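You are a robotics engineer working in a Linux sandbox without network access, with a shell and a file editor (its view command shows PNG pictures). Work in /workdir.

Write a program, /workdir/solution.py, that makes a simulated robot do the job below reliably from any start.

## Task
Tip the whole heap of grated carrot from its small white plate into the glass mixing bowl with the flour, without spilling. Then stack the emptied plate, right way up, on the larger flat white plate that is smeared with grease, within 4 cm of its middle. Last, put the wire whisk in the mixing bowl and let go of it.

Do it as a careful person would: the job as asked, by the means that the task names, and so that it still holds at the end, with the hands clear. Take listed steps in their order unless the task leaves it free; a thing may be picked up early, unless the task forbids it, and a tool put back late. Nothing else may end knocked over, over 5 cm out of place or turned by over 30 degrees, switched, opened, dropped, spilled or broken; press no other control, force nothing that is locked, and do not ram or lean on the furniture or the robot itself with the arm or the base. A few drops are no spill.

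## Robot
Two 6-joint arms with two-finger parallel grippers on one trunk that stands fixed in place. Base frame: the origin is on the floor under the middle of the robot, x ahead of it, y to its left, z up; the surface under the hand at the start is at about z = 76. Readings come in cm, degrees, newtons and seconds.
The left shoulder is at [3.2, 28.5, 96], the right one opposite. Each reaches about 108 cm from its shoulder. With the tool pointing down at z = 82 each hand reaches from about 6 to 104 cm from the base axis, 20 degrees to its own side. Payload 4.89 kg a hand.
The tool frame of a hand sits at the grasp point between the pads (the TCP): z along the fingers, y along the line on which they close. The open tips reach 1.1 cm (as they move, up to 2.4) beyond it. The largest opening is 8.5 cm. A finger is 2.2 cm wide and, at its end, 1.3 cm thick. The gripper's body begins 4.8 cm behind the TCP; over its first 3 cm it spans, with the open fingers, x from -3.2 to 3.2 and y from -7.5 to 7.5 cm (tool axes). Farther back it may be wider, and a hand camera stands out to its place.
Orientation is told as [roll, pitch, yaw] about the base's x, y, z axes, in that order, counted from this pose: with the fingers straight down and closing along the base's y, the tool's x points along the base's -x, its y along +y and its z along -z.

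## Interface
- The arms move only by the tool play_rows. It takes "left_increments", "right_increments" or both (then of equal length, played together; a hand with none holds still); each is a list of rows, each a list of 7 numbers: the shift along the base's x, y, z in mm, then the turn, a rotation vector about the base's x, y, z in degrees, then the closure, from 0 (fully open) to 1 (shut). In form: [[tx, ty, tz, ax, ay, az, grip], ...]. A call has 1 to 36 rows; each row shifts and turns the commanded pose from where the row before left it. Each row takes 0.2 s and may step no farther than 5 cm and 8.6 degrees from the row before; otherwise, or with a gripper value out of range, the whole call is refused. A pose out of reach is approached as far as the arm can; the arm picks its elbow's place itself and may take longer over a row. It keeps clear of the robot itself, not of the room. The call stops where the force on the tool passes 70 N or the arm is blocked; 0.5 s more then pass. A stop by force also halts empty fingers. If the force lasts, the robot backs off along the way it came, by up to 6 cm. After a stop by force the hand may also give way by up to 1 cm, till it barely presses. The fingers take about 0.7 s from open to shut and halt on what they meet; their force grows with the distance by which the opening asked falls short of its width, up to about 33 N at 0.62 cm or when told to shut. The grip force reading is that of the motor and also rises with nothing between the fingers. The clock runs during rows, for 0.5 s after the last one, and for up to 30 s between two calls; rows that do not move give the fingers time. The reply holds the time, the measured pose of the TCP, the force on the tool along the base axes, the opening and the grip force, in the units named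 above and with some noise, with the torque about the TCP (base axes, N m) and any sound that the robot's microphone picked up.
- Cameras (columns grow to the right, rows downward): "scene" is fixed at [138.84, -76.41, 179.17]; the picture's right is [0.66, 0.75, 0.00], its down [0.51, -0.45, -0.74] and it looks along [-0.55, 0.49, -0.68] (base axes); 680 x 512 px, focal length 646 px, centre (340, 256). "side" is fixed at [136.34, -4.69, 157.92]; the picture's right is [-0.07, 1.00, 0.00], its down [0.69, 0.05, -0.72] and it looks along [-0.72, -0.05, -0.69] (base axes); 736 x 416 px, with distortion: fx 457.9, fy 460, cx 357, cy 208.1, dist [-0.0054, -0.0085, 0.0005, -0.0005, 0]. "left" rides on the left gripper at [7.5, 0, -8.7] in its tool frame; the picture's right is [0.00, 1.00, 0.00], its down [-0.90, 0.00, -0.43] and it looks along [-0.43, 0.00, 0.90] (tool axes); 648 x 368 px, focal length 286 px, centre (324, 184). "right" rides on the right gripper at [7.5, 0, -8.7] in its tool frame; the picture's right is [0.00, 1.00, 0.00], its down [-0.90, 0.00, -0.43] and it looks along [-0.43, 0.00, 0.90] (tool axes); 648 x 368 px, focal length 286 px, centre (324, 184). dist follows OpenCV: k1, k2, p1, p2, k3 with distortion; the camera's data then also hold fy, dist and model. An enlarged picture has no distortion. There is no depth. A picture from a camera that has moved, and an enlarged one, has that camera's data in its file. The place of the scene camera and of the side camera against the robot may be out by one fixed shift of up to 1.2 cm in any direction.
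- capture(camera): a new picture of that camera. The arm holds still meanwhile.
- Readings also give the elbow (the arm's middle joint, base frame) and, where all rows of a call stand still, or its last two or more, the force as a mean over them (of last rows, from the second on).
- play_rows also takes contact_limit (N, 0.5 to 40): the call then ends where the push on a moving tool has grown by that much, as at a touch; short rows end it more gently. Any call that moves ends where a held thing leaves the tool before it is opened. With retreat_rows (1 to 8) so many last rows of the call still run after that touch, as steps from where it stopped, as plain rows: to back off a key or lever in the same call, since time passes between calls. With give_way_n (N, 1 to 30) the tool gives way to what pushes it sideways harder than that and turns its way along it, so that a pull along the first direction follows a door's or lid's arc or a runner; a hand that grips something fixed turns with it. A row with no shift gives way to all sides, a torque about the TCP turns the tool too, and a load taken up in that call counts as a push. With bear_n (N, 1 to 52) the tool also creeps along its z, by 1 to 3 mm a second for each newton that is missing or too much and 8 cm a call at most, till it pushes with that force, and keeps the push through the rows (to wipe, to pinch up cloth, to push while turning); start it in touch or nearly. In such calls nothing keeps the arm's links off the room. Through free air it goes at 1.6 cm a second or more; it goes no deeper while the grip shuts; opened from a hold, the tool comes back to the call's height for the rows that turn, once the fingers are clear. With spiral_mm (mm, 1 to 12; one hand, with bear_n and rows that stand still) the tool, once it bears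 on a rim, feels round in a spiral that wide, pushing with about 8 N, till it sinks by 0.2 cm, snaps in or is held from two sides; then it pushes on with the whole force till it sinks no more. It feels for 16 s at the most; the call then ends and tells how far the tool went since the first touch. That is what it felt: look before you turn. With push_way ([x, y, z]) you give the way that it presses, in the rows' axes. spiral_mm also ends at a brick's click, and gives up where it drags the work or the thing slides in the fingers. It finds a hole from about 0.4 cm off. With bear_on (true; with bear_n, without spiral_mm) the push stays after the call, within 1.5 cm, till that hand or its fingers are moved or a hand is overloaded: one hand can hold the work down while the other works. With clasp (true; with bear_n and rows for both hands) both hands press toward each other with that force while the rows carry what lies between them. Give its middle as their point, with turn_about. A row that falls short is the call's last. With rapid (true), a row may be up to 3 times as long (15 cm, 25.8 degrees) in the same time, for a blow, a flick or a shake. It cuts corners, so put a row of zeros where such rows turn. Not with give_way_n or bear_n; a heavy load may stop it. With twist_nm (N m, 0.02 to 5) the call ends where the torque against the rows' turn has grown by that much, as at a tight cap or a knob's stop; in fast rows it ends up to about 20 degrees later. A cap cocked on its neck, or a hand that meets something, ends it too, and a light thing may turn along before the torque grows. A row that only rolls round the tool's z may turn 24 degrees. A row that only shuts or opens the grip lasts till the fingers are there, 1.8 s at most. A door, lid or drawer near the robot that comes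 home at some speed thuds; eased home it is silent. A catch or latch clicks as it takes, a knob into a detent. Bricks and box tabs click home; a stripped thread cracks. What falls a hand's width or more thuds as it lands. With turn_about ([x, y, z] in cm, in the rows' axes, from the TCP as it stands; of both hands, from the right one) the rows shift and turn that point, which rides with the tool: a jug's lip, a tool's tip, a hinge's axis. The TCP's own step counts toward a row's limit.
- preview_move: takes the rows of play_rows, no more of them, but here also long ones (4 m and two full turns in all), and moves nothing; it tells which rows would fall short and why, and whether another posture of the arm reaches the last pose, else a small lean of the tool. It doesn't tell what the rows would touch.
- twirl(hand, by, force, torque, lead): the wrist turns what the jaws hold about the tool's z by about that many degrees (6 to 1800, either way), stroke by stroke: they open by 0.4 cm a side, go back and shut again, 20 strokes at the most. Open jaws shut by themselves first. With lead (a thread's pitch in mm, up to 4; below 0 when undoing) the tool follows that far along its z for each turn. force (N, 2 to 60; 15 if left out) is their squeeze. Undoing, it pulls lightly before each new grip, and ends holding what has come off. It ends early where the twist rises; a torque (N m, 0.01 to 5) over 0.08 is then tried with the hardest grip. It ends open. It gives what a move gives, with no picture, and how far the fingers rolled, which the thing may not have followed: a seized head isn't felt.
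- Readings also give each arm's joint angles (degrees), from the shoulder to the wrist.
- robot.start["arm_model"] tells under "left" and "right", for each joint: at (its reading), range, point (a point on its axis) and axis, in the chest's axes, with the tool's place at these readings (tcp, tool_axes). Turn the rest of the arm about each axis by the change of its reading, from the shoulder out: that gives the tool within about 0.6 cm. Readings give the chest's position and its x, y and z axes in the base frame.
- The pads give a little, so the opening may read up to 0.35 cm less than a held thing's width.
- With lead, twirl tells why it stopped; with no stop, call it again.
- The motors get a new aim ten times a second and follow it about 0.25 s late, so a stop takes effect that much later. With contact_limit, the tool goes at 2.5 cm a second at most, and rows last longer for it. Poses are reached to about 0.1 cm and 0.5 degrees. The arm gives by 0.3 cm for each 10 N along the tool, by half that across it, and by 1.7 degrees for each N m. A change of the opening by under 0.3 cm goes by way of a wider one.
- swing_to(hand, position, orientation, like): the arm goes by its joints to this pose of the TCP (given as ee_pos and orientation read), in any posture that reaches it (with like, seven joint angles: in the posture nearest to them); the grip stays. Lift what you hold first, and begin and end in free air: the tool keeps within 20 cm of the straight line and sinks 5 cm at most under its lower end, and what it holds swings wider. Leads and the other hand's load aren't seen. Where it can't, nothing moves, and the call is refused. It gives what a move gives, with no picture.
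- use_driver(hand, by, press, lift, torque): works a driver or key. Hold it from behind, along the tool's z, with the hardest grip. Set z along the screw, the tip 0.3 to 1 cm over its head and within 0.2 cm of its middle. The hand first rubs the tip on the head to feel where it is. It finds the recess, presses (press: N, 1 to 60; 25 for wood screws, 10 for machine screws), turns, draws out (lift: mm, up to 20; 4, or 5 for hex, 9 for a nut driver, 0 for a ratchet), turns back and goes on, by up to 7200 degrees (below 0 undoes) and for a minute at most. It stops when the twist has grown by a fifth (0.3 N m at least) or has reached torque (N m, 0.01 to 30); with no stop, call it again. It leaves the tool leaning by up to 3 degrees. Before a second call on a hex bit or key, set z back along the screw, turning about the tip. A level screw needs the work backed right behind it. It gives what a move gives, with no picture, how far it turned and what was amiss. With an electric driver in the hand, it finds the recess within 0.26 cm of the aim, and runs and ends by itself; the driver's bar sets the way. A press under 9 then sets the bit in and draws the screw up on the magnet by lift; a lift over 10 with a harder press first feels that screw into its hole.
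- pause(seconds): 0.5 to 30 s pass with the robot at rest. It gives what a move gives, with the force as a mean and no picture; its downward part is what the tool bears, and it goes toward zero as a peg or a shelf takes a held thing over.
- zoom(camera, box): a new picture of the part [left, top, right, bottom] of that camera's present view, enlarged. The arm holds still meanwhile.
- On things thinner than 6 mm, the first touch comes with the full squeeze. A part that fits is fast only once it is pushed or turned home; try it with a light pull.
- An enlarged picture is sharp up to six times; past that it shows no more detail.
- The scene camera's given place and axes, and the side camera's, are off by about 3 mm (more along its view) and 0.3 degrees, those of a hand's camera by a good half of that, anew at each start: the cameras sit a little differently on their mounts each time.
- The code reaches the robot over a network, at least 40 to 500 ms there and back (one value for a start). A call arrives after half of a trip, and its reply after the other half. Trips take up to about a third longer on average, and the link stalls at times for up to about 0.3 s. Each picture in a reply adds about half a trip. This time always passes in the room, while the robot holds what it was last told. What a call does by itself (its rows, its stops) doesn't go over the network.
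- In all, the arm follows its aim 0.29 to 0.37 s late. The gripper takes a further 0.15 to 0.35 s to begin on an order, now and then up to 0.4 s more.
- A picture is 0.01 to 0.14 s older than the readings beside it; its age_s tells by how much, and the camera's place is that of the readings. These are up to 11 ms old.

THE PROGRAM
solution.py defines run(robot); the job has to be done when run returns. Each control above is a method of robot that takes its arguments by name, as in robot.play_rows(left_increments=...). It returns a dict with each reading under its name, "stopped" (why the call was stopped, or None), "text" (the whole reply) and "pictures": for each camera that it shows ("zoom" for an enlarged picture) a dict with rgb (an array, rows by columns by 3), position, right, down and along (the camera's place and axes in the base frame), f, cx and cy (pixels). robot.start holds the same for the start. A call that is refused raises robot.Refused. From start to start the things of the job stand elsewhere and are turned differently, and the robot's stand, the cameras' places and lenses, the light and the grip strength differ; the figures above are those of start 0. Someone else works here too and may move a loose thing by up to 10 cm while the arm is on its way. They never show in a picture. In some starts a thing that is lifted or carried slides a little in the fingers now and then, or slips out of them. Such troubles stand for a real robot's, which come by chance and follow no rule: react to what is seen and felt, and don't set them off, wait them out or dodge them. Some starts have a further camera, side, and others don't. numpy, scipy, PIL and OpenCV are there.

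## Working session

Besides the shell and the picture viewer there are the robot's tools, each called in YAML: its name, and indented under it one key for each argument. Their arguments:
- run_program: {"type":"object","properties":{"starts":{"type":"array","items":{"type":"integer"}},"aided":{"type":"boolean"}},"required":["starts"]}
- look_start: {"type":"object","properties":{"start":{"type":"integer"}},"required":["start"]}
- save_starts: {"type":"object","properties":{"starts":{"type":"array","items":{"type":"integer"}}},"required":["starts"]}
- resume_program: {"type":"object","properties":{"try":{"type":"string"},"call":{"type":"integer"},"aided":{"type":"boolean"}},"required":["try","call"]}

Start 0 reads:
time_s: 0.0
left_ee_pos: [52.86, 18.6, 120.04]
left_orientation: [0.0, 0.0, 0.0]
left_ft_force: [1.3, 0.3, 1.0]
left_moment: [0.01, 0.02, 0.0]
left_width: 8.54
left_gripper_force: 0.1
left_joint angles: [11.7, 2.5, 0.0, 79.0, 81.5, 90.0, 11.7]
left_elbow: [7.63, 40.85, 138.57]
right_ee_pos: [47.83, -29.24, 119.12]
right_orientation: [0.0, 0.0, 0.0]
right_ft_force: [0.2, -0.6, 0.0]
right_moment: [-0.03, -0.04, 0.0]
right_width: 8.51
right_gripper_force: 0.1
right_joint angles: [-0.9, -9.8, 0.0, 91.8, 82.1, 90.0, -0.9]
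right_elbow: [-1.27, -41.07, 138.14]
chest position: [0.01, 0.01, 96.0]
chest axes: [[1.0, 0.0, 0.0], [0.0, 1.0, 0.0], [0.0, 0.0, 1.0]]
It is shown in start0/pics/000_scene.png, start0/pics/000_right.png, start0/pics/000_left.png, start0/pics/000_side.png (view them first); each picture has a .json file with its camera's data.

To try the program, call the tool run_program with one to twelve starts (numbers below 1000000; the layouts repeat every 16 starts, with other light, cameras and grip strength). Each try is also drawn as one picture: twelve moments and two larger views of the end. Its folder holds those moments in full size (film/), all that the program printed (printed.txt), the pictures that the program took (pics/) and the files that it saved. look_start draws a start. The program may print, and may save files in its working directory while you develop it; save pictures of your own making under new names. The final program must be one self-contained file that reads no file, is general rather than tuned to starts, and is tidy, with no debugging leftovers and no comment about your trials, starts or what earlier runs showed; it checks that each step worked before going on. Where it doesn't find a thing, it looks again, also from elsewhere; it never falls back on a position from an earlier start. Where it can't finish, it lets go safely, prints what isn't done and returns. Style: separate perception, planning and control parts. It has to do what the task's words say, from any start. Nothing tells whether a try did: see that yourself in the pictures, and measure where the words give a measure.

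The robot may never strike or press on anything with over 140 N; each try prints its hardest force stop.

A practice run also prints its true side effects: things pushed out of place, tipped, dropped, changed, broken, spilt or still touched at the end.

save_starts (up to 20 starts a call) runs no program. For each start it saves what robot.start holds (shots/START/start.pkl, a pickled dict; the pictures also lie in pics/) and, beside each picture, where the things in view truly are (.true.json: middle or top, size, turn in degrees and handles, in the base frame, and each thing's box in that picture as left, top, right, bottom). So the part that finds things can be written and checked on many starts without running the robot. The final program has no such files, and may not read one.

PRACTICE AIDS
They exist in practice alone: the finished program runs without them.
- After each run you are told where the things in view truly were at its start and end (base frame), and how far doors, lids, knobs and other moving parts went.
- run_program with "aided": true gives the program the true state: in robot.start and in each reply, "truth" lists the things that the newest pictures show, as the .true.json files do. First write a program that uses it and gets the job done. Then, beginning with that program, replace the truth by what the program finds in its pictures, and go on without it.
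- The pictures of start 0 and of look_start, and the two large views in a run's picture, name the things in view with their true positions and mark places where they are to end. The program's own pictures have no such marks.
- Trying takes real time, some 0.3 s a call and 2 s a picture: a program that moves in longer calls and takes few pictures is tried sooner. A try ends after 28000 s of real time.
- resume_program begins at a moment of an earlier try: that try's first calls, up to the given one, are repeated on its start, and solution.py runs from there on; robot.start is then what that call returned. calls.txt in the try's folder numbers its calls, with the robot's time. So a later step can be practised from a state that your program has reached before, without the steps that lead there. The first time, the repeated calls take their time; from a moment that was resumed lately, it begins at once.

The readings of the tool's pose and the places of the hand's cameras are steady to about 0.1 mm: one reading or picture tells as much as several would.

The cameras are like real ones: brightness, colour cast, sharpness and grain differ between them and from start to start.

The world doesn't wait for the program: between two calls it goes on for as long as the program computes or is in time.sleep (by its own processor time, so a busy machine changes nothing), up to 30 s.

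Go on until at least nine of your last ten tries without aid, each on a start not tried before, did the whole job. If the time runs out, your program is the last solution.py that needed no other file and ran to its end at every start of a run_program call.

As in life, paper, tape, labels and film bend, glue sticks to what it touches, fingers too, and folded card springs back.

```bash
cd /workdir; ls -laR . | head -50; cat start0/pics/*.json; nproc; free -g; python3 -V
```

```text
.:
total 16
drwxr-xr-x  4 agent agent 4096 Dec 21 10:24 .
drwxr-xr-x 22 root  root  4096 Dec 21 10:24 ..
drwxr-xr-x  2 agent agent 4096 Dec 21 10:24 pics
drwxr-xr-x  3 agent agent 4096 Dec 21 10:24 start0

./pics:
total 8
drwxr-xr-x 2 agent agent 4096 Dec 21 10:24 .
drwxr-xr-x 4 agent agent 4096 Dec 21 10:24 ..

./start0:
total 12
drwxr-xr-x 3 agent agent 4096 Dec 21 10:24 .
drwxr-xr-x 4 agent agent 4096 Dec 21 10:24 ..
drwxr-xr-x 2 agent agent 4096 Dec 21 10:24 pics

./start0/pics:
total 1680
drwxr-xr-x 2 agent agent   4096 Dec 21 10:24 .
drwxr-xr-x 3 agent agent   4096 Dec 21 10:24 ..
-rw-r--r-- 1 agent agent    194 Jan  1  1970 000_left.json
-rw-r--r-- 1 agent agent 378178 Jan  1  1970 000_left.png
-rw-r--r-- 1 agent agent    196 Jan  1  1970 000_right.json
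-rw-r--r-- 1 agent agent 343762 Jan  1  1970 000_right.png
-rw-r--r-- 1 agent agent    197 Jan  1  1970 000_scene.json
-rw-r--r-- 1 agent agent 556856 Jan  1  1970 000_scene.png
-rw-r--r-- 1 agent agent    276 Jan  1  1970 000_side.json
-rw-r--r-- 1 agent agent 413129 Jan  1  1970 000_side.png
{"position": [45.36, 18.57, 128.8], "right": [0.0003, 1.0, -0.0001], "down": [0.9028, -0.0003, 0.4302], "along": [0.4302, -0.0002, -0.9028], "f": 286.0, "cx": 324.0, "cy": 184.0, "age_s": 0.018}{"position": [40.34, -29.15, 127.84], "right": [0.0006, 1.0, -0.0003], "down": [0.9026, -0.0004, 0.4306], "along": [0.4306, -0.0006, -0.9026], "f": 286.0, "cx": 324.0, "cy": 184.0, "age_s": 0.031}{"position": [138.84, -76.41, 179.17], "right": [0.6612, 0.7502, 0.0], "down": [0.5082, -0.4479, -0.7356], "along": [-0.5518, 0.4864, -0.6774], "f": 646.1, "cx": 340.0, "cy": 256.0, "age_s": 0.046}{"position": [136.34, -4.69, 157.92], "right": [-0.0686, 0.9976, 0.0], "down": [0.6878, 0.0473, -0.7244], "along": [-0.7227, -0.0497, -0.6894], "f": 457.9, "cx": 357.0, "cy": 208.1, "fy": 460.0, "dist": [-0.0054, -0.0085, 0.0005, -0.0005, 0], "model": "radial", "age_s": 0.05}2
               total        used        free      shared  buff/cache   available
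Mem:               3           0           3           0           0           3
Swap:              0           0           0
Python 3.13.15
```

View /workdir/start0/pics/000_scene.png

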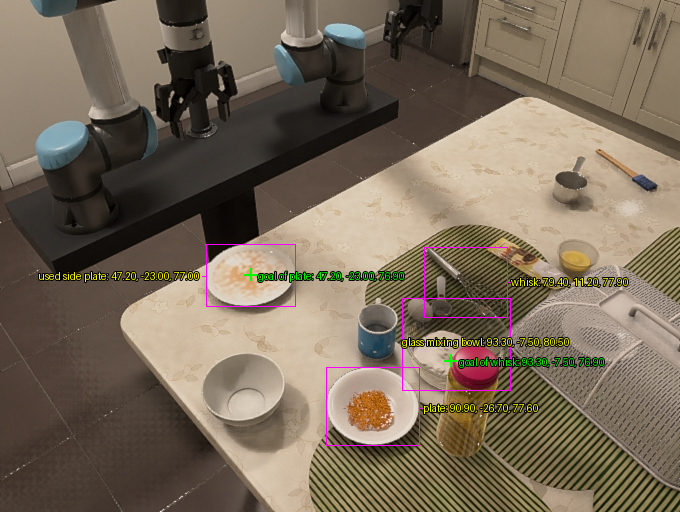

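View /workdir/start0/pics/000_side.png

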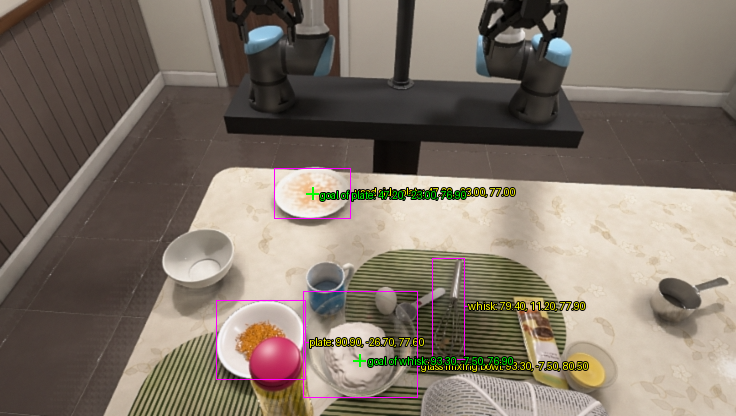

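View /workdir/start0/pics/000_left.png

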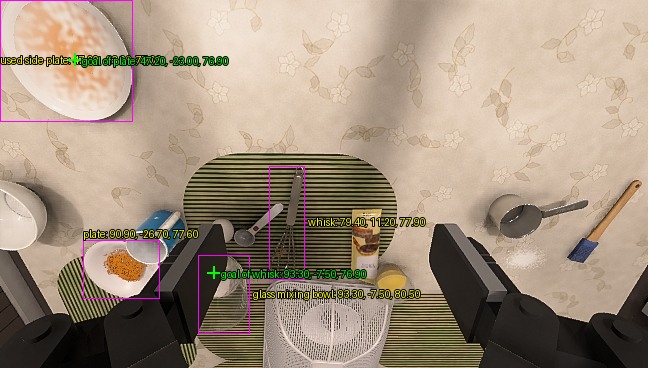

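View /workdir/start0/pics/000_right.png

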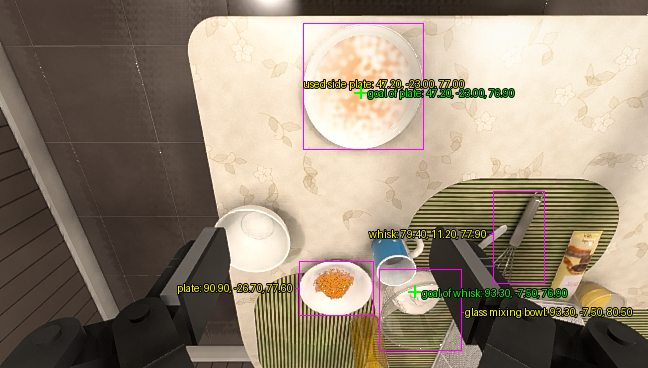

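save_starts:
  starts: [0,1,2,3,4,5,6,7,8,9,10,11,12,13,14,15]

```text
shots/0: start.pkl, pics/000_scene.true.json, pics/000_right.true.json, pics/000_left.true.json, pics/000_side.true.json
shots/1: start.pkl, pics/000_scene.true.json, pics/000_right.true.json, pics/000_left.true.json, pics/000_side.true.json
shots/2: start.pkl, pics/000_scene.true.json, pics/000_right.true.json, pics/000_left.true.json, pics/000_side.true.json
shots/3: start.pkl, pics/000_scene.true.json, pics/000_right.true.json, pics/000_left.true.json, pics/000_side.true.json
shots/4: start.pkl, pics/000_scene.true.json, pics/000_right.true.json, pics/000_left.true.json, pics/000_side.true.json
shots/5: start.pkl, pics/000_scene.true.json, pics/000_right.true.json, pics/000_left.true.json, pics/000_side.true.json
shots/6: start.pkl, pics/000_scene.true.json, pics/000_right.true.json, pics/000_left.true.json, pics/000_side.true.json
shots/7: start.pkl, pics/000_scene.true.json, pics/000_right.true.json, pics/000_left.true.json, pics/000_side.true.json
shots/8: start.pkl, pics/000_scene.true.json, pics/000_right.true.json, pics/000_left.true.json, pics/000_side.true.json
shots/9: start.pkl, pics/000_scene.true.json, pics/000_right.true.json, pics/000_left.true.json, pics/000_side.true.json
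shots/10: start.pkl, pics/000_scene.true.json, pics/000_right.true.json, pics/000_left.true.json, pics/000_side.true.json
shots/11: start.pkl, pics/000_scene.true.json, pics/000_right.true.json, pics/000_left.true.json, pics/000_side.true.json
shots/12: start.pkl, pics/000_scene.true.json, pics/000_right.true.json, pics/000_left.true.json, pics/000_side.true.json
shots/13: start.pkl, pics/000_scene.true.json, pics/000_right.true.json, pics/000_left.true.json, pics/000_side.true.json
shots/14: start.pkl, pics/000_scene.true.json, pics/000_right.true.json, pics/000_left.true.json, pics/000_side.true.json
shots/15: start.pkl, pics/000_scene.true.json, pics/000_right.true.json, pics/000_left.true.json, pics/000_side.true.json
```

```bash
cd /workdir; cat shots/0/pics/000_scene.true.json; echo; cat shots/0/pics/000_right.true.json; echo; python3 -c "
import pickle
d=pickle.load(open('shots/0/start.pkl','rb'))
for k,v in d.items():
    if k=='pictures':
        for c,p in v.items(): print(c,{a:(b if a!='rgb' else b.shape) for a,b in p.items()})
    else: print(k,repr(v))
"; pip list 2>/dev/null
```

```text
{"time_s": 0.0, "things": [{"name": "plate", "centre": [90.9, -26.7, 77.6], "size": [16.9, 16.9, 3.0], "yaw": -90.0, "tilt": 0, "foot_top_z": [76.1, 79.1], "box": [326, 367, 419, 445]}, {"name": "glass mixing bowl", "centre": [93.3, -7.5, 80.5], "size": [20.2, 19.9, 8.9], "yaw": -90.0, "tilt": 0, "foot_top_z": [76.1, 85.0], "box": [402, 298, 510, 390]}, {"name": "used side plate", "centre": [47.2, -23.0, 77.0], "size": [20.0, 19.7, 2.0], "yaw": -136.0, "tilt": 0, "foot_top_z": [76.0, 78.0], "box": [206, 244, 295, 306]}, {"name": "whisk", "centre": [79.4, 11.2, 77.9], "size": [26.9, 6.1, 5.7], "yaw": -11.0, "tilt": 15, "foot_top_z": [73.3, 82.6], "box": [424, 247, 507, 317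]}]}
{"time_s": 0.0, "things": [{"name": "plate", "centre": [90.9, -26.7, 77.6], "size": [16.9, 16.9, 3.0], "yaw": -90.0, "tilt": 0, "foot_top_z": [76.1, 79.1], "box": [299, 261, 373, 315]}, {"name": "glass mixing bowl", "centre": [93.3, -7.5, 80.5], "size": [20.2, 19.9, 8.9], "yaw": -90.0, "tilt": 0, "foot_top_z": [76.1, 85.0], "box": [379, 269, 461, 350]}, {"name": "used side plate", "centre": [47.2, -23.0, 77.0], "size": [20.0, 19.7, 2.0], "yaw": -136.0, "tilt": 0, "foot_top_z": [76.0, 78.0], "box": [303, 23, 423, 149]}, {"name": "whisk", "centre": [79.4, 11.2, 77.9], "size": [26.9, 6.1, 5.7], "yaw": -11.0, "tilt": 15, "foot_top_z": [73.3, 82.6], "box": [493, 191, 544, 283]}]}
stopped None
text 'time_s: 0.0\nleft_ee_pos: [52.86, 18.6, 120.04]\nleft_orientation: [0.0, 0.0, 0.0]\nleft_ft_force: [1.3, 0.3, 1.0]\nleft_moment: [0.01, 0.02, 0.0]\nleft_width: 8.54\nleft_gripper_force: 0.1\nleft_joint angles: [11.7, 2.5, 0.0, 79.0, 81.5, 90.0, 11.7]\nleft_elbow: [7.63, 40.85, 138.57]\nright_ee_pos: [47.83, -29.24, 119.12]\nright_orientation: [0.0, 0.0, 0.0]\nright_ft_force: [0.2, -0.6, 0.0]\nright_moment: [-0.03, -0.04, 0.0]\nright_width: 8.51\nright_gripper_force: 0.1\nright_joint angles: [-0.9, -9.8, 0.0, 91.8, 82.1, 90.0, -0.9]\nright_elbow: [-1.27, -41.07, 138.14]\nchest position: [0.01, 0.01, 96.0]\nchest axes: [[1.0, 0.0, 0.0], [0.0, 1.0, 0.0], [0.0, 0.0, 1.0]]'
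time_s 0.0
left_ee_pos [52.86, 18.6, 120.04]
left_orientation [0.0, 0.0, 0.0]
left_ft_force [1.3, 0.3, 1.0]
left_moment [0.01, 0.02, 0.0]
left_width 8.54
left_gripper_force 0.1
left_joint angles [11.7, 2.5, 0.0, 79.0, 81.5, 90.0, 11.7]
left_elbow [7.63, 40.85, 138.57]
right_ee_pos [47.83, -29.24, 119.12]
right_orientation [0.0, 0.0, 0.0]
right_ft_force [0.2, -0.6, 0.0]
right_moment [-0.03, -0.04, 0.0]
right_width 8.51
right_gripper_force 0.1
right_joint angles [-0.9, -9.8, 0.0, 91.8, 82.1, 90.0, -0.9]
right_elbow [-1.27, -41.07, 138.14]
chest position [0.01, 0.01, 96.0]
chest axes [[1.0, 0.0, 0.0], [0.0, 1.0, 0.0], [0.0, 0.0, 1.0]]
scene {'position': array([138.84, -76.41, 179.17]), 'right': array([0.6612, 0.7502, 0.    ]), 'down': array([ 0.5082, -0.4479, -0.7356]), 'along': array([-0.5518,  0.4864, -0.6774]), 'f': 646.1, 'cx': 340.0, 'cy': 256.0, 'age_s': 0.046, 'rgb': (512, 680, 3)}
right {'position': array([ 40.34, -29.15, 127.84]), 'right': array([ 6.e-04,  1.e+00, -3.e-04]), 'down': array([ 9.026e-01, -4.000e-04,  4.306e-01]), 'along': array([ 4.306e-01, -6.000e-04, -9.026e-01]), 'f': 286.0, 'cx': 324.0, 'cy': 184.0, 'age_s': 0.031, 'rgb': (368, 648, 3)}
left {'position': array([ 45.36,  18.57, 128.8 ]), 'right': array([ 3.e-04,  1.e+00, -1.e-04]), 'down': array([ 9.028e-01, -3.000e-04,  4.302e-01]), 'along': array([ 4.302e-01, -2.000e-04, -9.028e-01]), 'f': 286.0, 'cx': 324.0, 'cy': 184.0, 'age_s': 0.018, 'rgb': (368, 648, 3)}
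side {'position': array([136.34,  -4.69, 157.92]), 'right': array([-0.0686,  0.9976,  0.    ]), 'down': array([ 0.6878,  0.0473, -0.7244]), 'along': array([-0.7227, -0.0497, -0.6894]), 'f': 457.9, 'cx': 357.0, 'cy': 208.1, 'fy': 460.0, 'dist': array([-0.0054, -0.0085,  0.0005, -0.0005,  0.    ]), 'model': 'radial', 'age_s': 0.05, 'rgb': (416, 736, 3)}
arm_model {'left': {'at': [11.69, 2.52, 0.0, 78.98, 81.5, 90.0, 11.69], 'range': [[-170.0, 170.0], [-95.0, 112.0], [0.0, 0.0], [2.0, 164.0], [-66.0, 273.0], [-170.0, 170.0], [-175.0, 175.0]], 'point': [[6.0, 42.0, 0.0], [3.2, 28.49, 0.0], [3.2, 28.49, 0.0], [7.69, 40.94, 42.46], [45.66, 33.08, 48.25], [43.08, 20.64, 48.25], [52.87, 18.61, 38.25]], 'axis': [[0.0, 0.0, -1.0], [0.2027, 0.9792, 0.0], [0.0, 0.0, 0.0], [0.2027, 0.9792, 0.0], [-0.2027, -0.9792, 0.0], [0.9792, -0.2027, 0.0], [0.0, 0.0, 1.0]], 'slides': [False, False, False, False, False, False, False], 'tcp': [52.87, 18.61, 24.05], 'tool_axes': [[-1.0, 0.0, 0.0], [0.0, 1.0, 0.0], [0.0, 0.0, -1.0]]}, 'right': {'at': [-0.88, -9.75, 0.0, 91.8, 82.06, 89.99, -0.87], 'range': [[-170.0, 170.0], [-95.0, 112.0], [0.0, 0.0], [2.0, 164.0], [-66.0, 273.0], [-170.0, 170.0], [-175.0, 175.0]], 'point': [[6.0, -42.0, 0.0], [6.21, -28.2, 0.0], [6.21, -28.2, 0.0], [-1.19, -41.19, 41.89], [37.63, -41.78, 47.31], [37.83, -29.08, 47.31], [47.83, -29.24, 37.31]], 'axis': [[0.0, 0.0, 1.0], [0.0153, 0.9999, 0.0], [0.0, 0.0, 0.0], [0.0153, 0.9999, 0.0], [-0.0153, -0.9999, 0.0], [-0.9999, 0.0153, -0.0002], [0.0002, 0.0001, -1.0]], 'slides': [False, False, False, False, False, False, False], 'tcp': [47.83, -29.24, 23.11], 'tool_axes': [[-1.0, 0.0002, -0.0002], [0.0002, 1.0, 0.0001], [0.0002, 0.0001, -1.0]]}}
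```

```bash
cd /workdir; mkdir -p tmp; python3 -c "
import pickle,numpy as np,cv2
from PIL import Image
for g in range(4):
    ims=[]
    for s in range(4*g,4*g+4):
        d=pickle.load(open(f'shots/{s}/start.pkl','rb'))
        im=d['pictures']['scene']['rgb']
        print(s,im.shape,list(d['pictures']),d['pictures']['scene']['position'],d['pictures']['scene']['f'],d['left_ee_pos'],d['right_ee_pos'],d['chest position'])
        im=cv2.resize(im,(680,512)).copy()
        cv2.putText(im,str(s),(10,30),0,1,(255,255,0),2)
        ims.append(im)
    Image.fromarray(np.vstack([np.hstack(ims[:2]),np.hstack(ims[2:])])).save(f'tmp/m{g}.png')
"
```

```text
0 (512, 680, 3) ['scene', 'right', 'left', 'side'] [138.84 -76.41 179.17] 646.1 [52.86, 18.6, 120.04] [47.83, -29.24, 119.12] [0.01, 0.01, 96.0]
1 (512, 680, 3) ['scene', 'right', 'left', 'side'] [119.45 -57.25 147.25] 473.1 [44.56, 16.28, 120.74] [59.05, -29.34, 115.96] [-0.01, -0.01, 96.01]
2 (512, 680, 3) ['scene', 'right', 'left', 'side'] [106.66 -47.94 176.18] 428.9 [45.32, 14.01, 121.27] [53.89, -34.03, 115.3] [0.0, -0.02, 96.0]
3 (512, 680, 3) ['scene', 'right', 'left', 'side'] [123.61 -60.36 143.87] 536.2 [57.78, 16.11, 112.98] [54.3, -34.4, 119.75] [-0.01, 0.0, 96.0]
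4 (512, 680, 3) ['scene', 'right', 'left', 'side'] [165.5  -13.28 168.48] 703.4 [51.36, 22.43, 121.54] [58.58, -27.18, 114.88] [0.0, 0.01, 95.99]
5 (512, 680, 3) ['scene', 'right', 'left', 'side'] [107.41 -43.16 172.73] 480.9 [53.49, 16.79, 117.56] [55.17, -27.21, 120.49] [-0.0, -0.0, 96.03]
6 (512, 680, 3) ['scene', 'right', 'left', 'side'] [ 85.39 -54.57 171.51] 527.6 [50.74, 23.86, 114.97] [52.74, -18.95, 116.9] [0.0, -0.0, 96.0]
7 (512, 680, 3) ['scene', 'right', 'left', 'side'] [ 84.48  53.18 173.52] 703.4 [53.1, 17.94, 115.26] [62.75, -27.26, 112.26] [0.01, -0.01, 96.02]
8 (512, 680, 3) ['scene', 'right', 'left', 'side'] [126.63  -6.9  169.54] 551.5 [57.16, 24.79, 116.97] [48.95, -27.27, 120.1] [0.01, 0.0, 96.0]
9 (512, 680, 3) ['scene', 'right', 'left', 'side'] [115.06 -63.06 198.11] 672.8 [59.02, 28.38, 116.42] [51.34, -22.51, 116.79] [-0.0, 0.0, 96.01]
10 (512, 680, 3) ['scene', 'right', 'left', 'side'] [113.26 -37.98 167.88] 506.9 [52.64, 19.28, 116.03] [47.59, -29.63, 116.23] [0.02, 0.0, 96.02]
11 (512, 680, 3) ['scene', 'right', 'left', 'side'] [117.87  52.68 144.34] 607.8 [45.97, 11.72, 117.6] [45.61, -32.59, 120.59] [-0.01, -0.01, 96.02]
12 (512, 680, 3) ['scene', 'right', 'left', 'side'] [104.64  68.98 148.48] 668.3 [50.64, 24.04, 119.26] [51.46, -22.16, 117.13] [0.01, 0.01, 96.01]
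13 (512, 680, 3) ['scene', 'right', 'left', 'side'] [ 86.59 -65.47 165.42] 498.7 [45.19, 14.41, 120.26] [51.85, -21.33, 119.35] [0.01, 0.0, 95.99]
14 (512, 680, 3) ['scene', 'right', 'left', 'side'] [ 97.62  50.84 170.93] 605.6 [51.56, 22.02, 112.14] [51.5, -22.14, 117.98] [-0.01, 0.01, 96.01]
15 (512, 680, 3) ['scene', 'right', 'left', 'side'] [111.25 -36.35 175.15] 515.6 [54.68, 12.35, 113.59] [49.06, -27.12, 120.56] [-0.01, 0.0, 96.0]
```

View /workdir/tmp/m0.png

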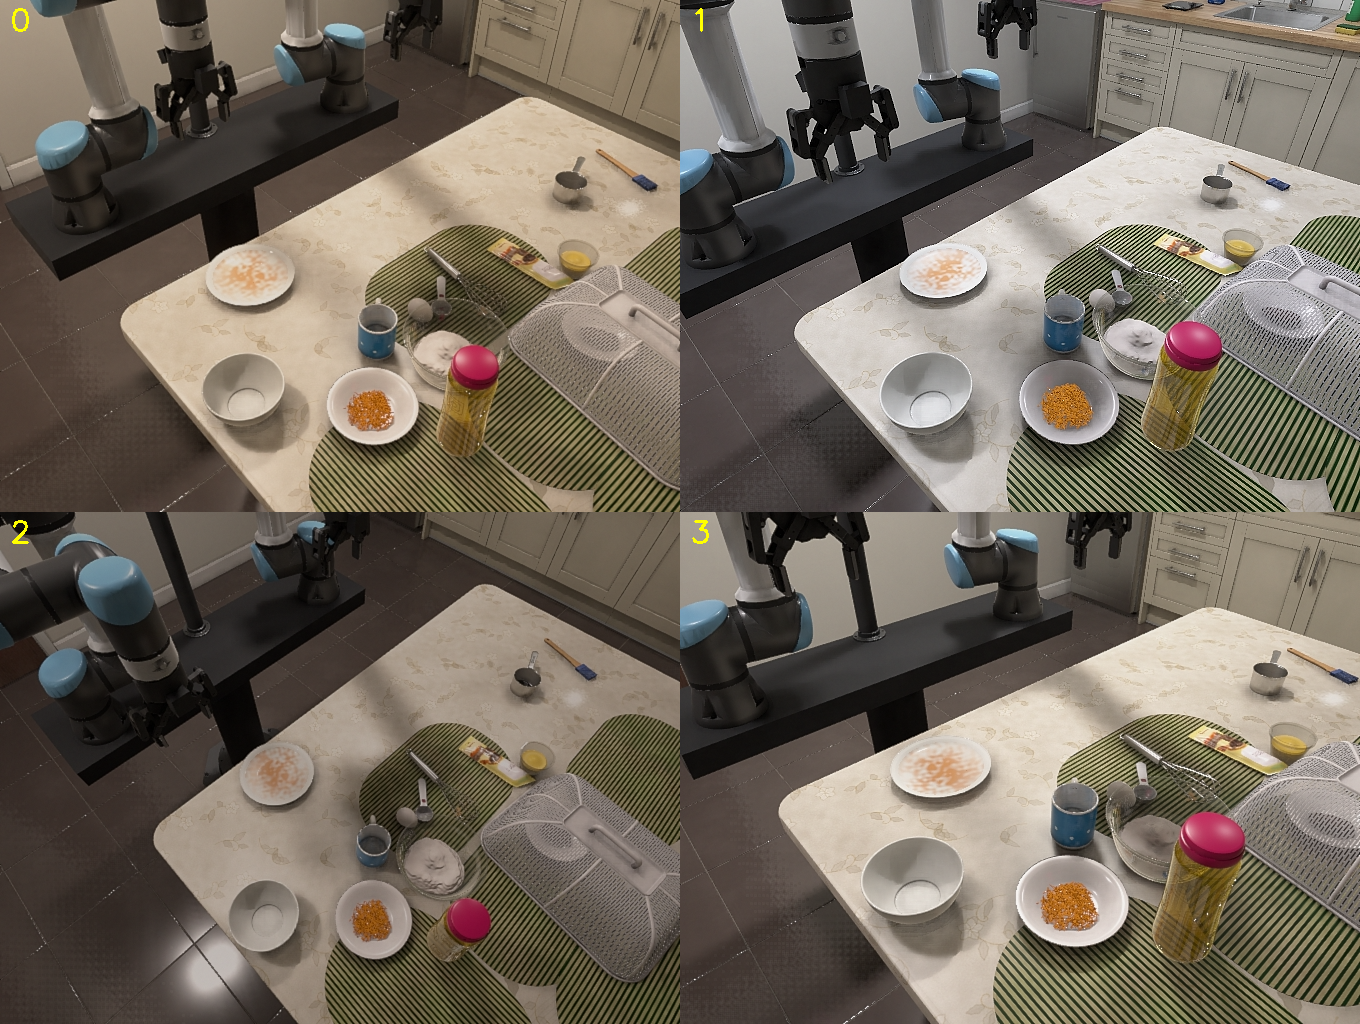

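View /workdir/tmp/m1.png

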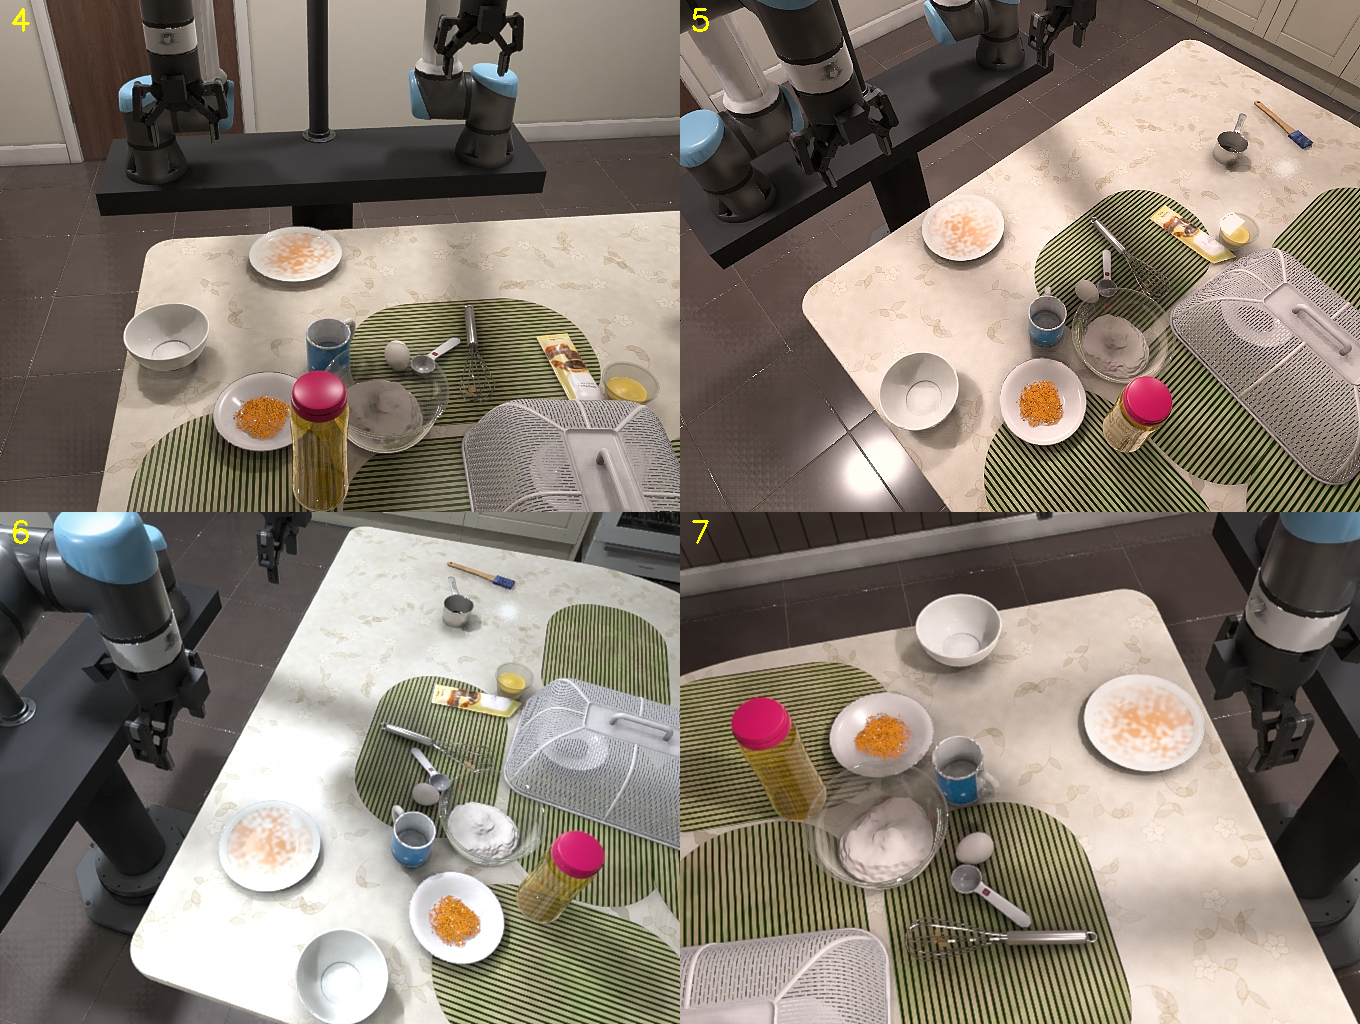

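View /workdir/tmp/m2.png

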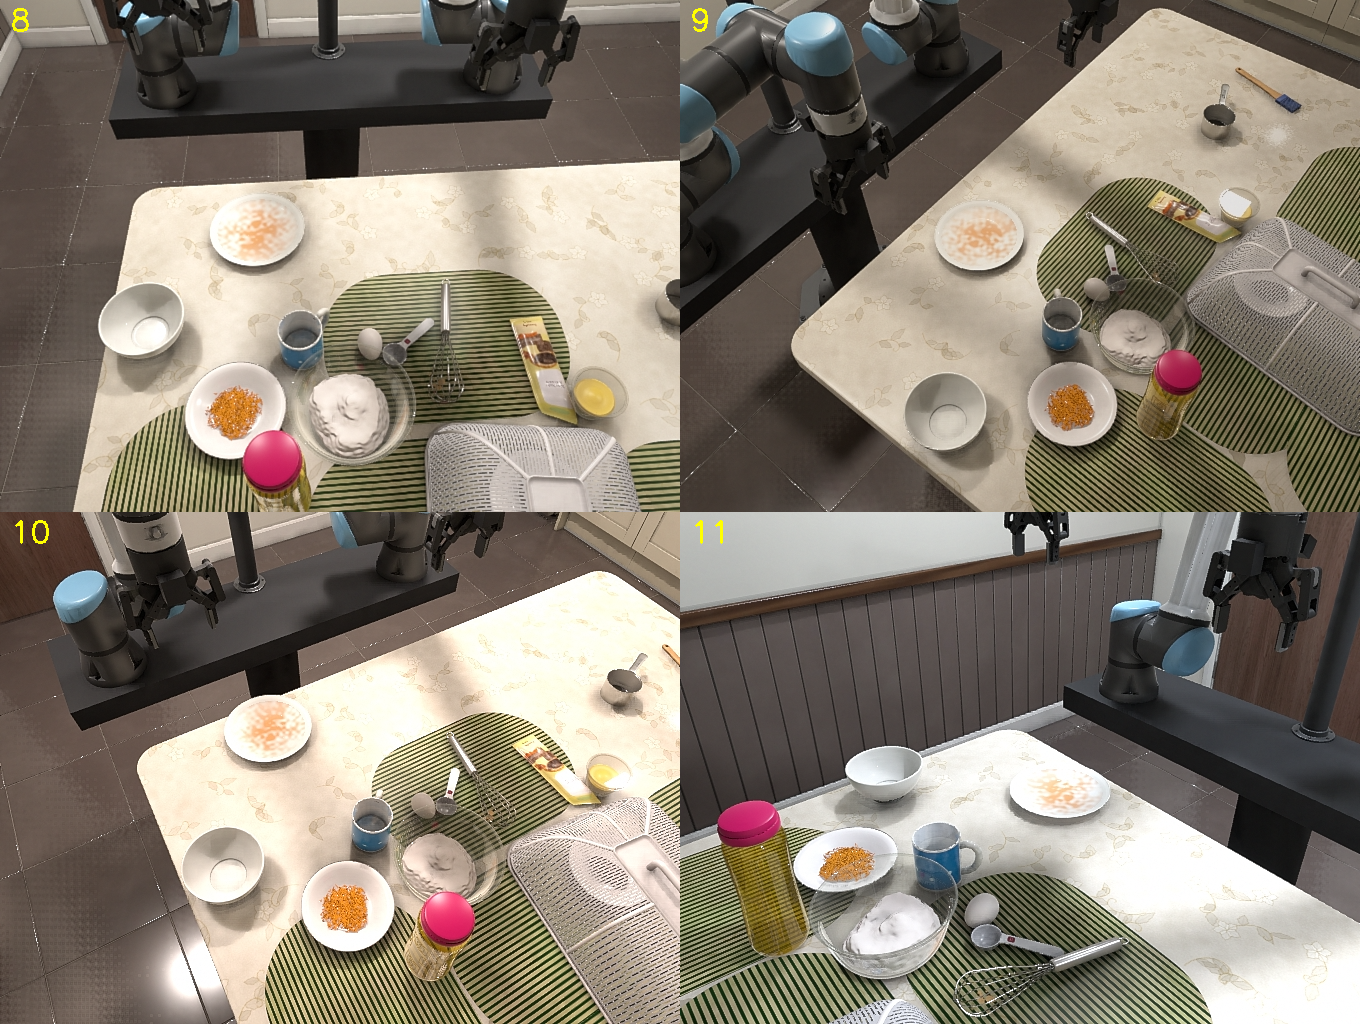

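View /workdir/tmp/m3.png

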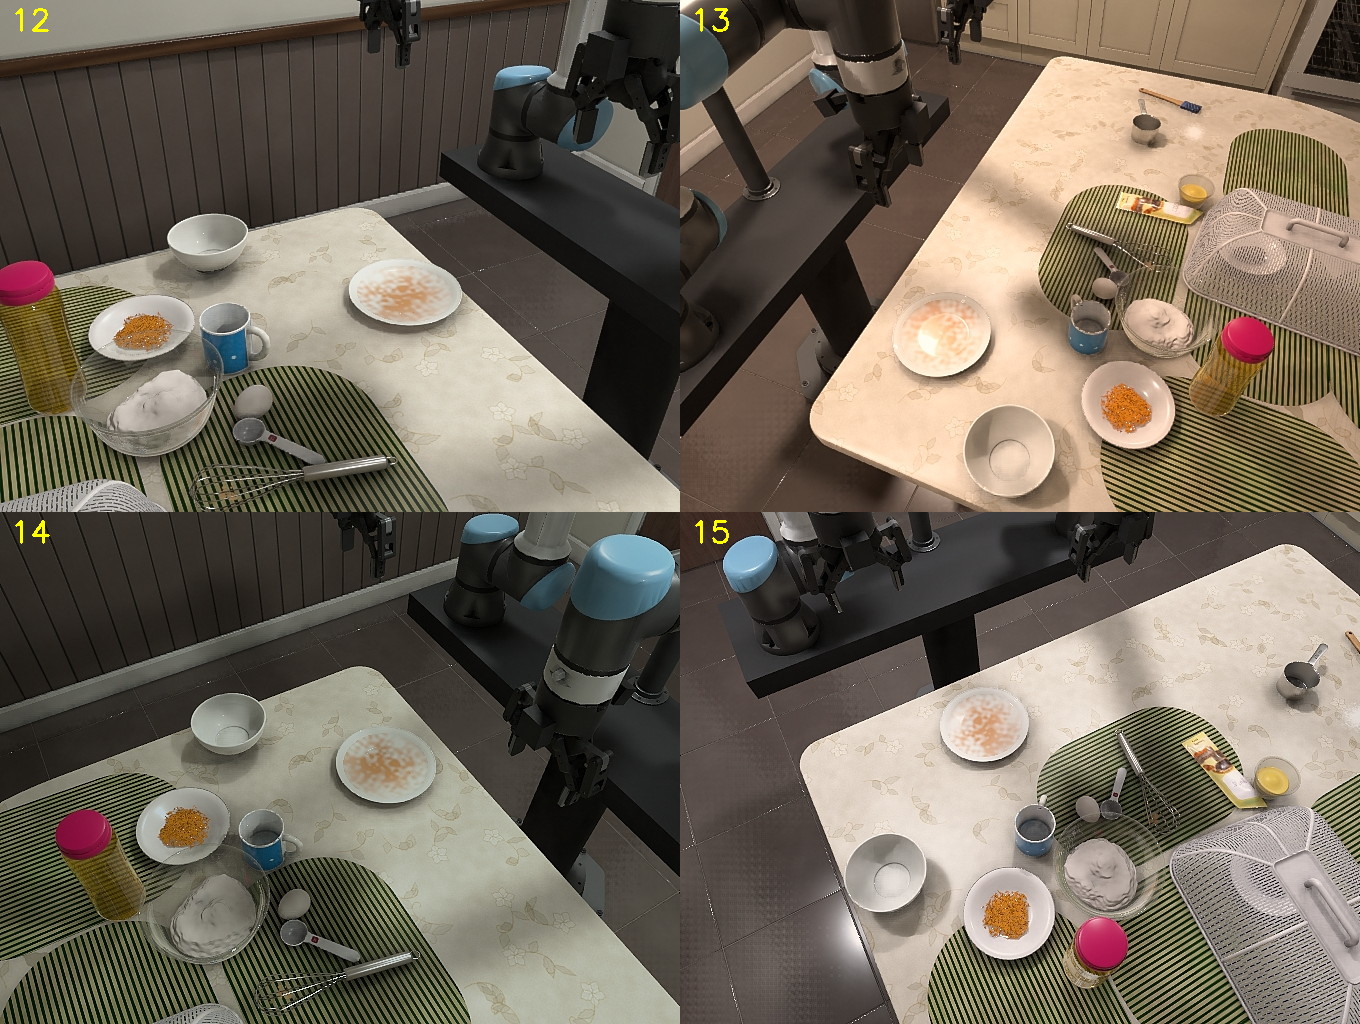

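```bash
cd /workdir; python3 -c "
import json,glob
for s in range(16):
    T={}
    for f in glob.glob(f'shots/{s}/pics/*.true.json'):
        for t in json.load(open(f))['things']: T[t['name']]=t
    print(s)
    for n in sorted(T): t=T[n]; print('   ',n,t['centre'],t['size'],t['yaw'],t['tilt'],t['foot_top_z'],{k:v for k,v in t.items() if k not in ('name','centre','size','yaw','tilt','foot_top_z','box')})
"; python3 -c "
import numpy,scipy,cv2,PIL; print(numpy.__version__,scipy.__version__,cv2.__version__,PIL.__version__)"; python3 -c "import matplotlib"; python3 -c "import sklearn"; python3 -c "import torch"; which gcc
```

```text
0
    glass mixing bowl [93.3, -7.5, 80.5] [20.2, 19.9, 8.9] -90.0 0 [76.1, 85.0] {}
    plate [90.9, -26.7, 77.6] [16.9, 16.9, 3.0] -90.0 0 [76.1, 79.1] {}
    used side plate [47.2, -23.0, 77.0] [20.0, 19.7, 2.0] -136.0 0 [76.0, 78.0] {}
    whisk [79.4, 11.2, 77.9] [26.9, 6.1, 5.7] -11.0 15 [73.3, 82.6] {}
1
    cereal bowl [74.5, -33.5, 79.4] [15.0, 14.8, 6.8] -90.0 0 [76.0, 82.8] {}
    glass mixing bowl [93.3, 2.5, 80.5] [20.2, 19.9, 8.9] -90.0 0 [76.1, 85.0] {}
    plate [90.9, -16.8, 77.6] [16.9, 16.9, 3.0] -90.0 0 [76.1, 79.1] {}
    used side plate [47.5, -8.9, 77.0] [20.0, 19.7, 2.0] 129.0 0 [76.0, 78.0] {}
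    whisk [79.4, 21.2, 77.9] [26.9, 6.1, 5.7] -11.0 15 [73.3, 82.6] {}
2
    glass mixing bowl [98.3, -7.5, 80.5] [20.2, 19.9, 8.9] -90.0 0 [76.1, 85.0] {}
    plate [95.9, -26.8, 77.6] [16.9, 16.9, 3.0] -90.0 0 [76.1, 79.1] {}
    used side plate [51.9, -17.1, 77.0] [20.0, 19.7, 2.0] -165.0 0 [76.0, 78.0] {}
    whisk [84.4, 11.2, 77.9] [26.9, 6.1, 5.7] -11.0 15 [73.3, 82.6] {}
3
    egg [80.5, 2.1, 78.3] [4.5, 5.8, 4.5] -86.0 18 [75.0, 81.6] {}
    glass mixing bowl [93.3, -2.5, 80.5] [20.2, 19.9, 8.9] -90.0 0 [76.1, 85.0] {}
    measuring spoon [79.6, 9.7, 77.1] [13.4, 4.2, 2.0] 131.0 0 [76.1, 78.1] {}
    plate [90.9, -21.7, 77.6] [16.9, 16.9, 3.0] -90.0 0 [76.1, 79.1] {}
    striped place mat [79.5, 16.3, 76.1] [45.5, 31.0, 0.1] -90.0 0 [76.0, 76.1] {}
    used side plate [50.5, -17.3, 77.0] [20.0, 19.7, 2.0] 16.0 0 [76.0, 78.0] {}
    whisk [79.4, 16.2, 77.9] [26.9, 6.1, 5.7] -11.0 15 [73.3, 82.6] {}
4
    cereal bowl [69.5, -33.5, 79.4] [15.0, 14.8, 6.8] -90.0 0 [76.0, 82.8] {}
    glass mixing bowl [88.3, 2.5, 80.5] [20.2, 19.9, 8.9] -90.0 0 [76.1, 85.0] {}
    mug [73.8, -4.0, 80.4] [11.4, 7.5, 8.7] 134.0 0 [76.0, 84.7] {}
    plate [85.9, -16.8, 77.6] [16.9, 16.9, 3.0] -90.0 0 [76.1, 79.1] {}
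    used side plate [42.0, -9.3, 77.0] [20.0, 19.7, 2.0] 175.0 0 [76.0, 78.0] {}
    whisk [74.4, 21.2, 77.9] [26.9, 6.1, 5.7] -11.0 15 [73.3, 82.6] {}
5
    glass mixing bowl [93.3, -2.5, 80.5] [20.2, 19.9, 8.9] -90.0 0 [76.1, 85.0] {}
    plate [90.9, -21.8, 77.6] [16.9, 16.9, 3.0] -90.0 0 [76.1, 79.1] {}
    used side plate [47.6, -6.7, 77.0] [20.0, 19.7, 2.0] 23.0 0 [76.0, 78.0] {}
    whisk [79.4, 16.2, 77.9] [26.9, 6.1, 5.7] -11.0 15 [73.3, 82.6] {}
6
    glass mixing bowl [98.3, 2.5, 80.5] [20.2, 19.9, 8.9] -90.0 0 [76.1, 85.0] {}
    plate [95.9, -16.8, 77.6] [16.9, 16.9, 3.0] -90.0 0 [76.1, 79.1] {}
    used side plate [58.4, -12.9, 77.0] [20.0, 19.7, 2.0] -171.0 0 [76.0, 78.0] {}
    whisk [84.4, 21.2, 77.9] [26.9, 6.1, 5.7] -11.0 15 [73.3, 82.6] {}
7
    cereal bowl [74.5, -33.5, 79.4] [15.0, 14.8, 6.8] -90.0 0 [76.0, 82.8] {}
    glass mixing bowl [93.3, 2.5, 80.5] [20.2, 19.9, 8.9] -90.0 0 [76.1, 85.0] {}
    mug [78.8, -4.0, 80.4] [11.4, 7.5, 8.7] 134.0 0 [76.0, 84.7] {}
    plate [90.9, -16.8, 77.6] [16.9, 16.9, 3.0] -90.0 0 [76.1, 79.1] {}
    used side plate [48.1, -9.4, 77.0] [20.0, 19.7, 2.0] -165.0 0 [76.0, 78.0] {}
    whisk [79.4, 21.2, 77.9] [26.9, 6.1, 5.7] -11.0 15 [73.3, 82.6] {}
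8
    glass mixing bowl [93.3, -2.5, 80.5] [20.2, 19.9, 8.9] -90.0 0 [76.1, 85.0] {}
    plate [90.9, -21.8, 77.6] [16.9, 16.9, 3.0] -90.0 0 [76.1, 79.1] {}
    used side plate [51.3, -18.8, 77.0] [20.0, 19.7, 2.0] -5.0 0 [76.0, 78.0] {}
    whisk [79.4, 16.2, 77.9] [26.9, 6.1, 5.7] -11.0 15 [73.3, 82.6] {}
9
    glass mixing bowl [93.3, 2.5, 80.5] [20.2, 19.9, 8.9] -90.0 0 [76.1, 85.0] {}
    plate [90.9, -16.8, 77.6] [16.9, 16.9, 3.0] -90.0 0 [76.1, 79.1] {}
    used side plate [51.2, 3.6, 77.0] [20.0, 19.7, 2.0] 80.0 0 [76.0, 78.0] {}
    whisk [79.4, 21.2, 77.9] [26.9, 6.1, 5.7] -11.0 15 [73.3, 82.6] {}
10
    cereal bowl [69.5, -38.5, 79.4] [15.0, 14.8, 6.8] -90.0 0 [76.0, 82.8] {}
    glass mixing bowl [88.3, -2.5, 80.5] [20.2, 19.9, 8.9] -90.0 0 [76.1, 85.0] {}
    plate [85.9, -21.7, 77.6] [16.9, 16.9, 3.0] -90.0 0 [76.1, 79.1] {}
    used side plate [40.5, -16.9, 77.0] [20.0, 19.7, 2.0] 151.0 0 [76.0, 78.0] {}
    whisk [74.4, 16.2, 77.9] [26.9, 6.1, 5.7] -11.0 15 [73.3, 82.6] {}
11
    glass mixing bowl [93.3, -7.5, 80.5] [20.2, 19.9, 8.9] -90.0 0 [76.1, 85.0] {}
    plate [90.9, -26.7, 77.6] [16.9, 16.9, 3.0] -90.0 0 [76.1, 79.1] {}
    used side plate [48.4, -21.0, 77.0] [20.0, 19.7, 2.0] -95.0 0 [76.0, 78.0] {}
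    whisk [79.4, 11.2, 77.9] [26.9, 6.1, 5.7] -11.0 15 [73.3, 82.6] {}
12
    glass mixing bowl [98.3, -2.5, 80.5] [20.2, 19.9, 8.9] -90.0 0 [76.1, 85.0] {}
    plate [95.9, -21.8, 77.6] [16.9, 16.9, 3.0] -90.0 0 [76.1, 79.1] {}
    used side plate [51.9, -12.3, 77.0] [20.0, 19.7, 2.0] 52.0 0 [76.0, 78.0] {}
    whisk [84.4, 16.2, 77.9] [26.9, 6.1, 5.7] -11.0 15 [73.3, 82.6] {}
13
    glass mixing bowl [93.3, -2.5, 80.5] [20.2, 19.9, 8.9] -90.0 0 [76.1, 85.0] {}
    plate [90.9, -21.8, 77.6] [16.9, 16.9, 3.0] -90.0 0 [76.1, 79.1] {}
    used side plate [52.3, -20.2, 77.0] [20.0, 19.7, 2.0] 152.0 0 [76.0, 78.0] {}
    whisk [79.4, 16.2, 77.9] [26.9, 6.1, 5.7] -11.0 15 [73.3, 82.6] {}
14
    glass mixing bowl [93.3, 2.5, 80.5] [20.2, 19.9, 8.9] -90.0 0 [76.1, 85.0] {}
    plate [90.9, -16.8, 77.6] [16.9, 16.9, 3.0] -90.0 0 [76.1, 79.1] {}
    used side plate [50.6, -11.7, 77.0] [20.0, 19.7, 2.0] -20.0 0 [76.0, 78.0] {}
    whisk [79.4, 21.2, 77.9] [26.9, 6.1, 5.7] -11.0 15 [73.3, 82.6] {}
15
    glass mixing bowl [93.3, -7.5, 80.5] [20.2, 19.9, 8.9] -90.0 0 [76.1, 85.0] {}
    plate [90.9, -26.8, 77.6] [16.9, 16.9, 3.0] -90.0 0 [76.1, 79.1] {}
    used side plate [51.3, -11.8, 77.0] [20.0, 19.7, 2.0] 3.0 0 [76.0, 78.0] {}
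    whisk [79.4, 11.2, 77.9] [26.9, 6.1, 5.7] -11.0 15 [73.3, 82.6] {}
2.3.5 1.16.1 4.12.0 12.3.0Traceback (most recent call last):
  File "<string>", line 1, in <module>
    import matplotlib
ModuleNotFoundError: No module named 'matplotlib'
Traceback (most recent call last):
  File "<string>", line 1, in <module>
    import sklearn
ModuleNotFoundError: No module named 'sklearn'
Traceback (most recent call last):
  File "<string>", line 1, in <module>
    import torch
ModuleNotFoundError: No module named 'torch'
which: no gcc in (/usr/local/sbin:/usr/local/bin:/usr/sbin:/usr/bin:/sbin:/bin)
```

```bash
mkdir -p /workdir/dev; cd /workdir; cat > dev/base.py <<'EOF'
import numpy as np, cv2, pickle
from scipy.spatial.transform import Rotation as Rot
R0=np.diag([-1.,1.,-1.])
def Rz(a): return Rot.from_euler('z',a,degrees=True).as_matrix()
def Ry(a): return Rot.from_euler('y',a,degrees=True).as_matrix()
def Rx(a): return Rot.from_euler('x',a,degrees=True).as_matrix()
def rv(v,a): 
    v=np.asarray(v,float); return Rot.from_rotvec(v/np.linalg.norm(v)*np.radians(a)).as_matrix()
def ori2R(o): return Rot.from_euler('xyz',o,degrees=True).as_matrix()@R0
def R2ori(R): return Rot.from_matrix(R@R0.T).as_euler('xyz',degrees=True)
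class Arm:
    def __init__(s,robot,hand):
        s.r=robot; s.h=hand; s.last=robot.start; s.grip=0.0 if robot.start[hand+'_width']>8 else 1.0
    def pose(s): return np.array(s.last[s.h+'_ee_pos'],float), ori2R(s.last[s.h+'_orientation'])
    def rows(s,rows,**kw):
        for i in range(0,len(rows),36):
            s.last=s.r.play_rows(**{s.h+'_increments':[list(map(float,x)) for x in rows[i:i+36]]},**kw)
            if s.last['stopped']: print('STOP',s.last['stopped']); break
        return s.last
    def path(s,poses,step=4.0,turn=7.0,**kw):
        p,R=s.pose(); rows=[]
        for q,Q in poses:
            q=np.array(q,float); Q=R if Q is None else Q
            w=Rot.from_matrix(Q@R.T).as_rotvec(degrees=True)
            n=max(1,int(np.ceil(max(np.linalg.norm(q-p)/step,np.linalg.norm(w)/turn))))
            rows+=[[*((q-p)*10/n),*(w/n),s.grip]]*n
            p,R=q,Q
        return s.rows(rows,**kw)
    def go(s,p,R=None,**kw): return s.path([(p,R)],**kw)
    def setgrip(s,g,n=1):
        s.grip=g; return s.rows([[0,0,0,0,0,0,g]]*n)
    def show(s,tag=''):
        l=s.last;h=s.h
        print(tag,'t',l['time_s'],'p',l[h+'_ee_pos'],'o',l[h+'_orientation'],'F',l[h+'_ft_force'],'M',l[h+'_moment'],'w',l[h+'_width'],'gf',l[h+'_gripper_force'],'q',l[h+'_joint angles'])
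def project(pic,P):
    d=np.asarray(P,float)-pic['position']; z=d@pic['along']
    return np.stack([pic['cx']+pic['f']*(d@pic['right'])/z,pic['cy']+pic.get('fy',pic['f'])*(d@pic['down'])/z],-1)
def zoom_at(robot,cam,pic,P,rad):
    c=project(pic,P); r=pic['f']*rad/((np.asarray(P)-pic['position'])@pic['along'])
    H,W=pic['rgb'].shape[:2]
    box=[int(max(0,c[0]-r)),int(max(0,c[1]-r)),int(min(W,c[0]+r)),int(min(H,c[1]+r))]
    return robot.zoom(camera=cam,box=box)['pictures']['zoom']
def truth(rep):
    t=rep['truth']
    if isinstance(t,dict): t=t['things']
    return {x['name']:x for x in t}
EOF
cat > dev/e1.py <<'EOF'
def run(robot):
    print(robot.start['truth'])
    A=Arm(robot,'right'); L=Arm(robot,'left')
    S=robot.start['pictures']
    p,R=A.pose()
    A.go([78,-20,108],R0); A.show()
    print(A.last['text']); print(list(A.last['pictures']))
    r=robot.capture(camera='right'); pic=r['pictures']['right']; print(r['text'])
    z=zoom_at(robot,'right',pic,[90.9,-21.7,78],11); print({k:(v if k!='rgb' else v.shape) for k,v in z.items()})
    z=robot.zoom(camera='right',box=[0,0,648,368])['pictures']['zoom']; print({k:(v if k!='rgb' else v.shape) for k,v in z.items()})
    A.go([80,-12,112],Rz(20)@Ry(-15)@R0); A.show()
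    r=robot.capture(camera='right')
    # low side view of plate
    A.go([66,-21.7,100],Ry(-40)@R0); A.show()
    r=robot.capture(camera='right')
    A.go([66,-21.7,100],Ry(-50)@Rz(90)@R0); A.show()
    A.setgrip(0.7,2); A.show()
    r=robot.capture(camera='right')
    r=robot.capture(camera='scene'); pic=r['pictures']['scene']
    zoom_at(robot,'scene',pic,[60,-21.7,104],16)
    zoom_at(robot,'side',S['side'],[60,-21.7,104],16)
    zoom_at(robot,'scene',pic,[90.9,-21.7,78],11)
    zoom_at(robot,'scene',pic,[93.3,-2.5,80],13)
    L.last=A.last
    L.go([72,16,100],R0); L.show()
    robot.capture(camera='left')
EOF
cat dev/base.py dev/e1.py > solution.py
```

```text
(no output)
```

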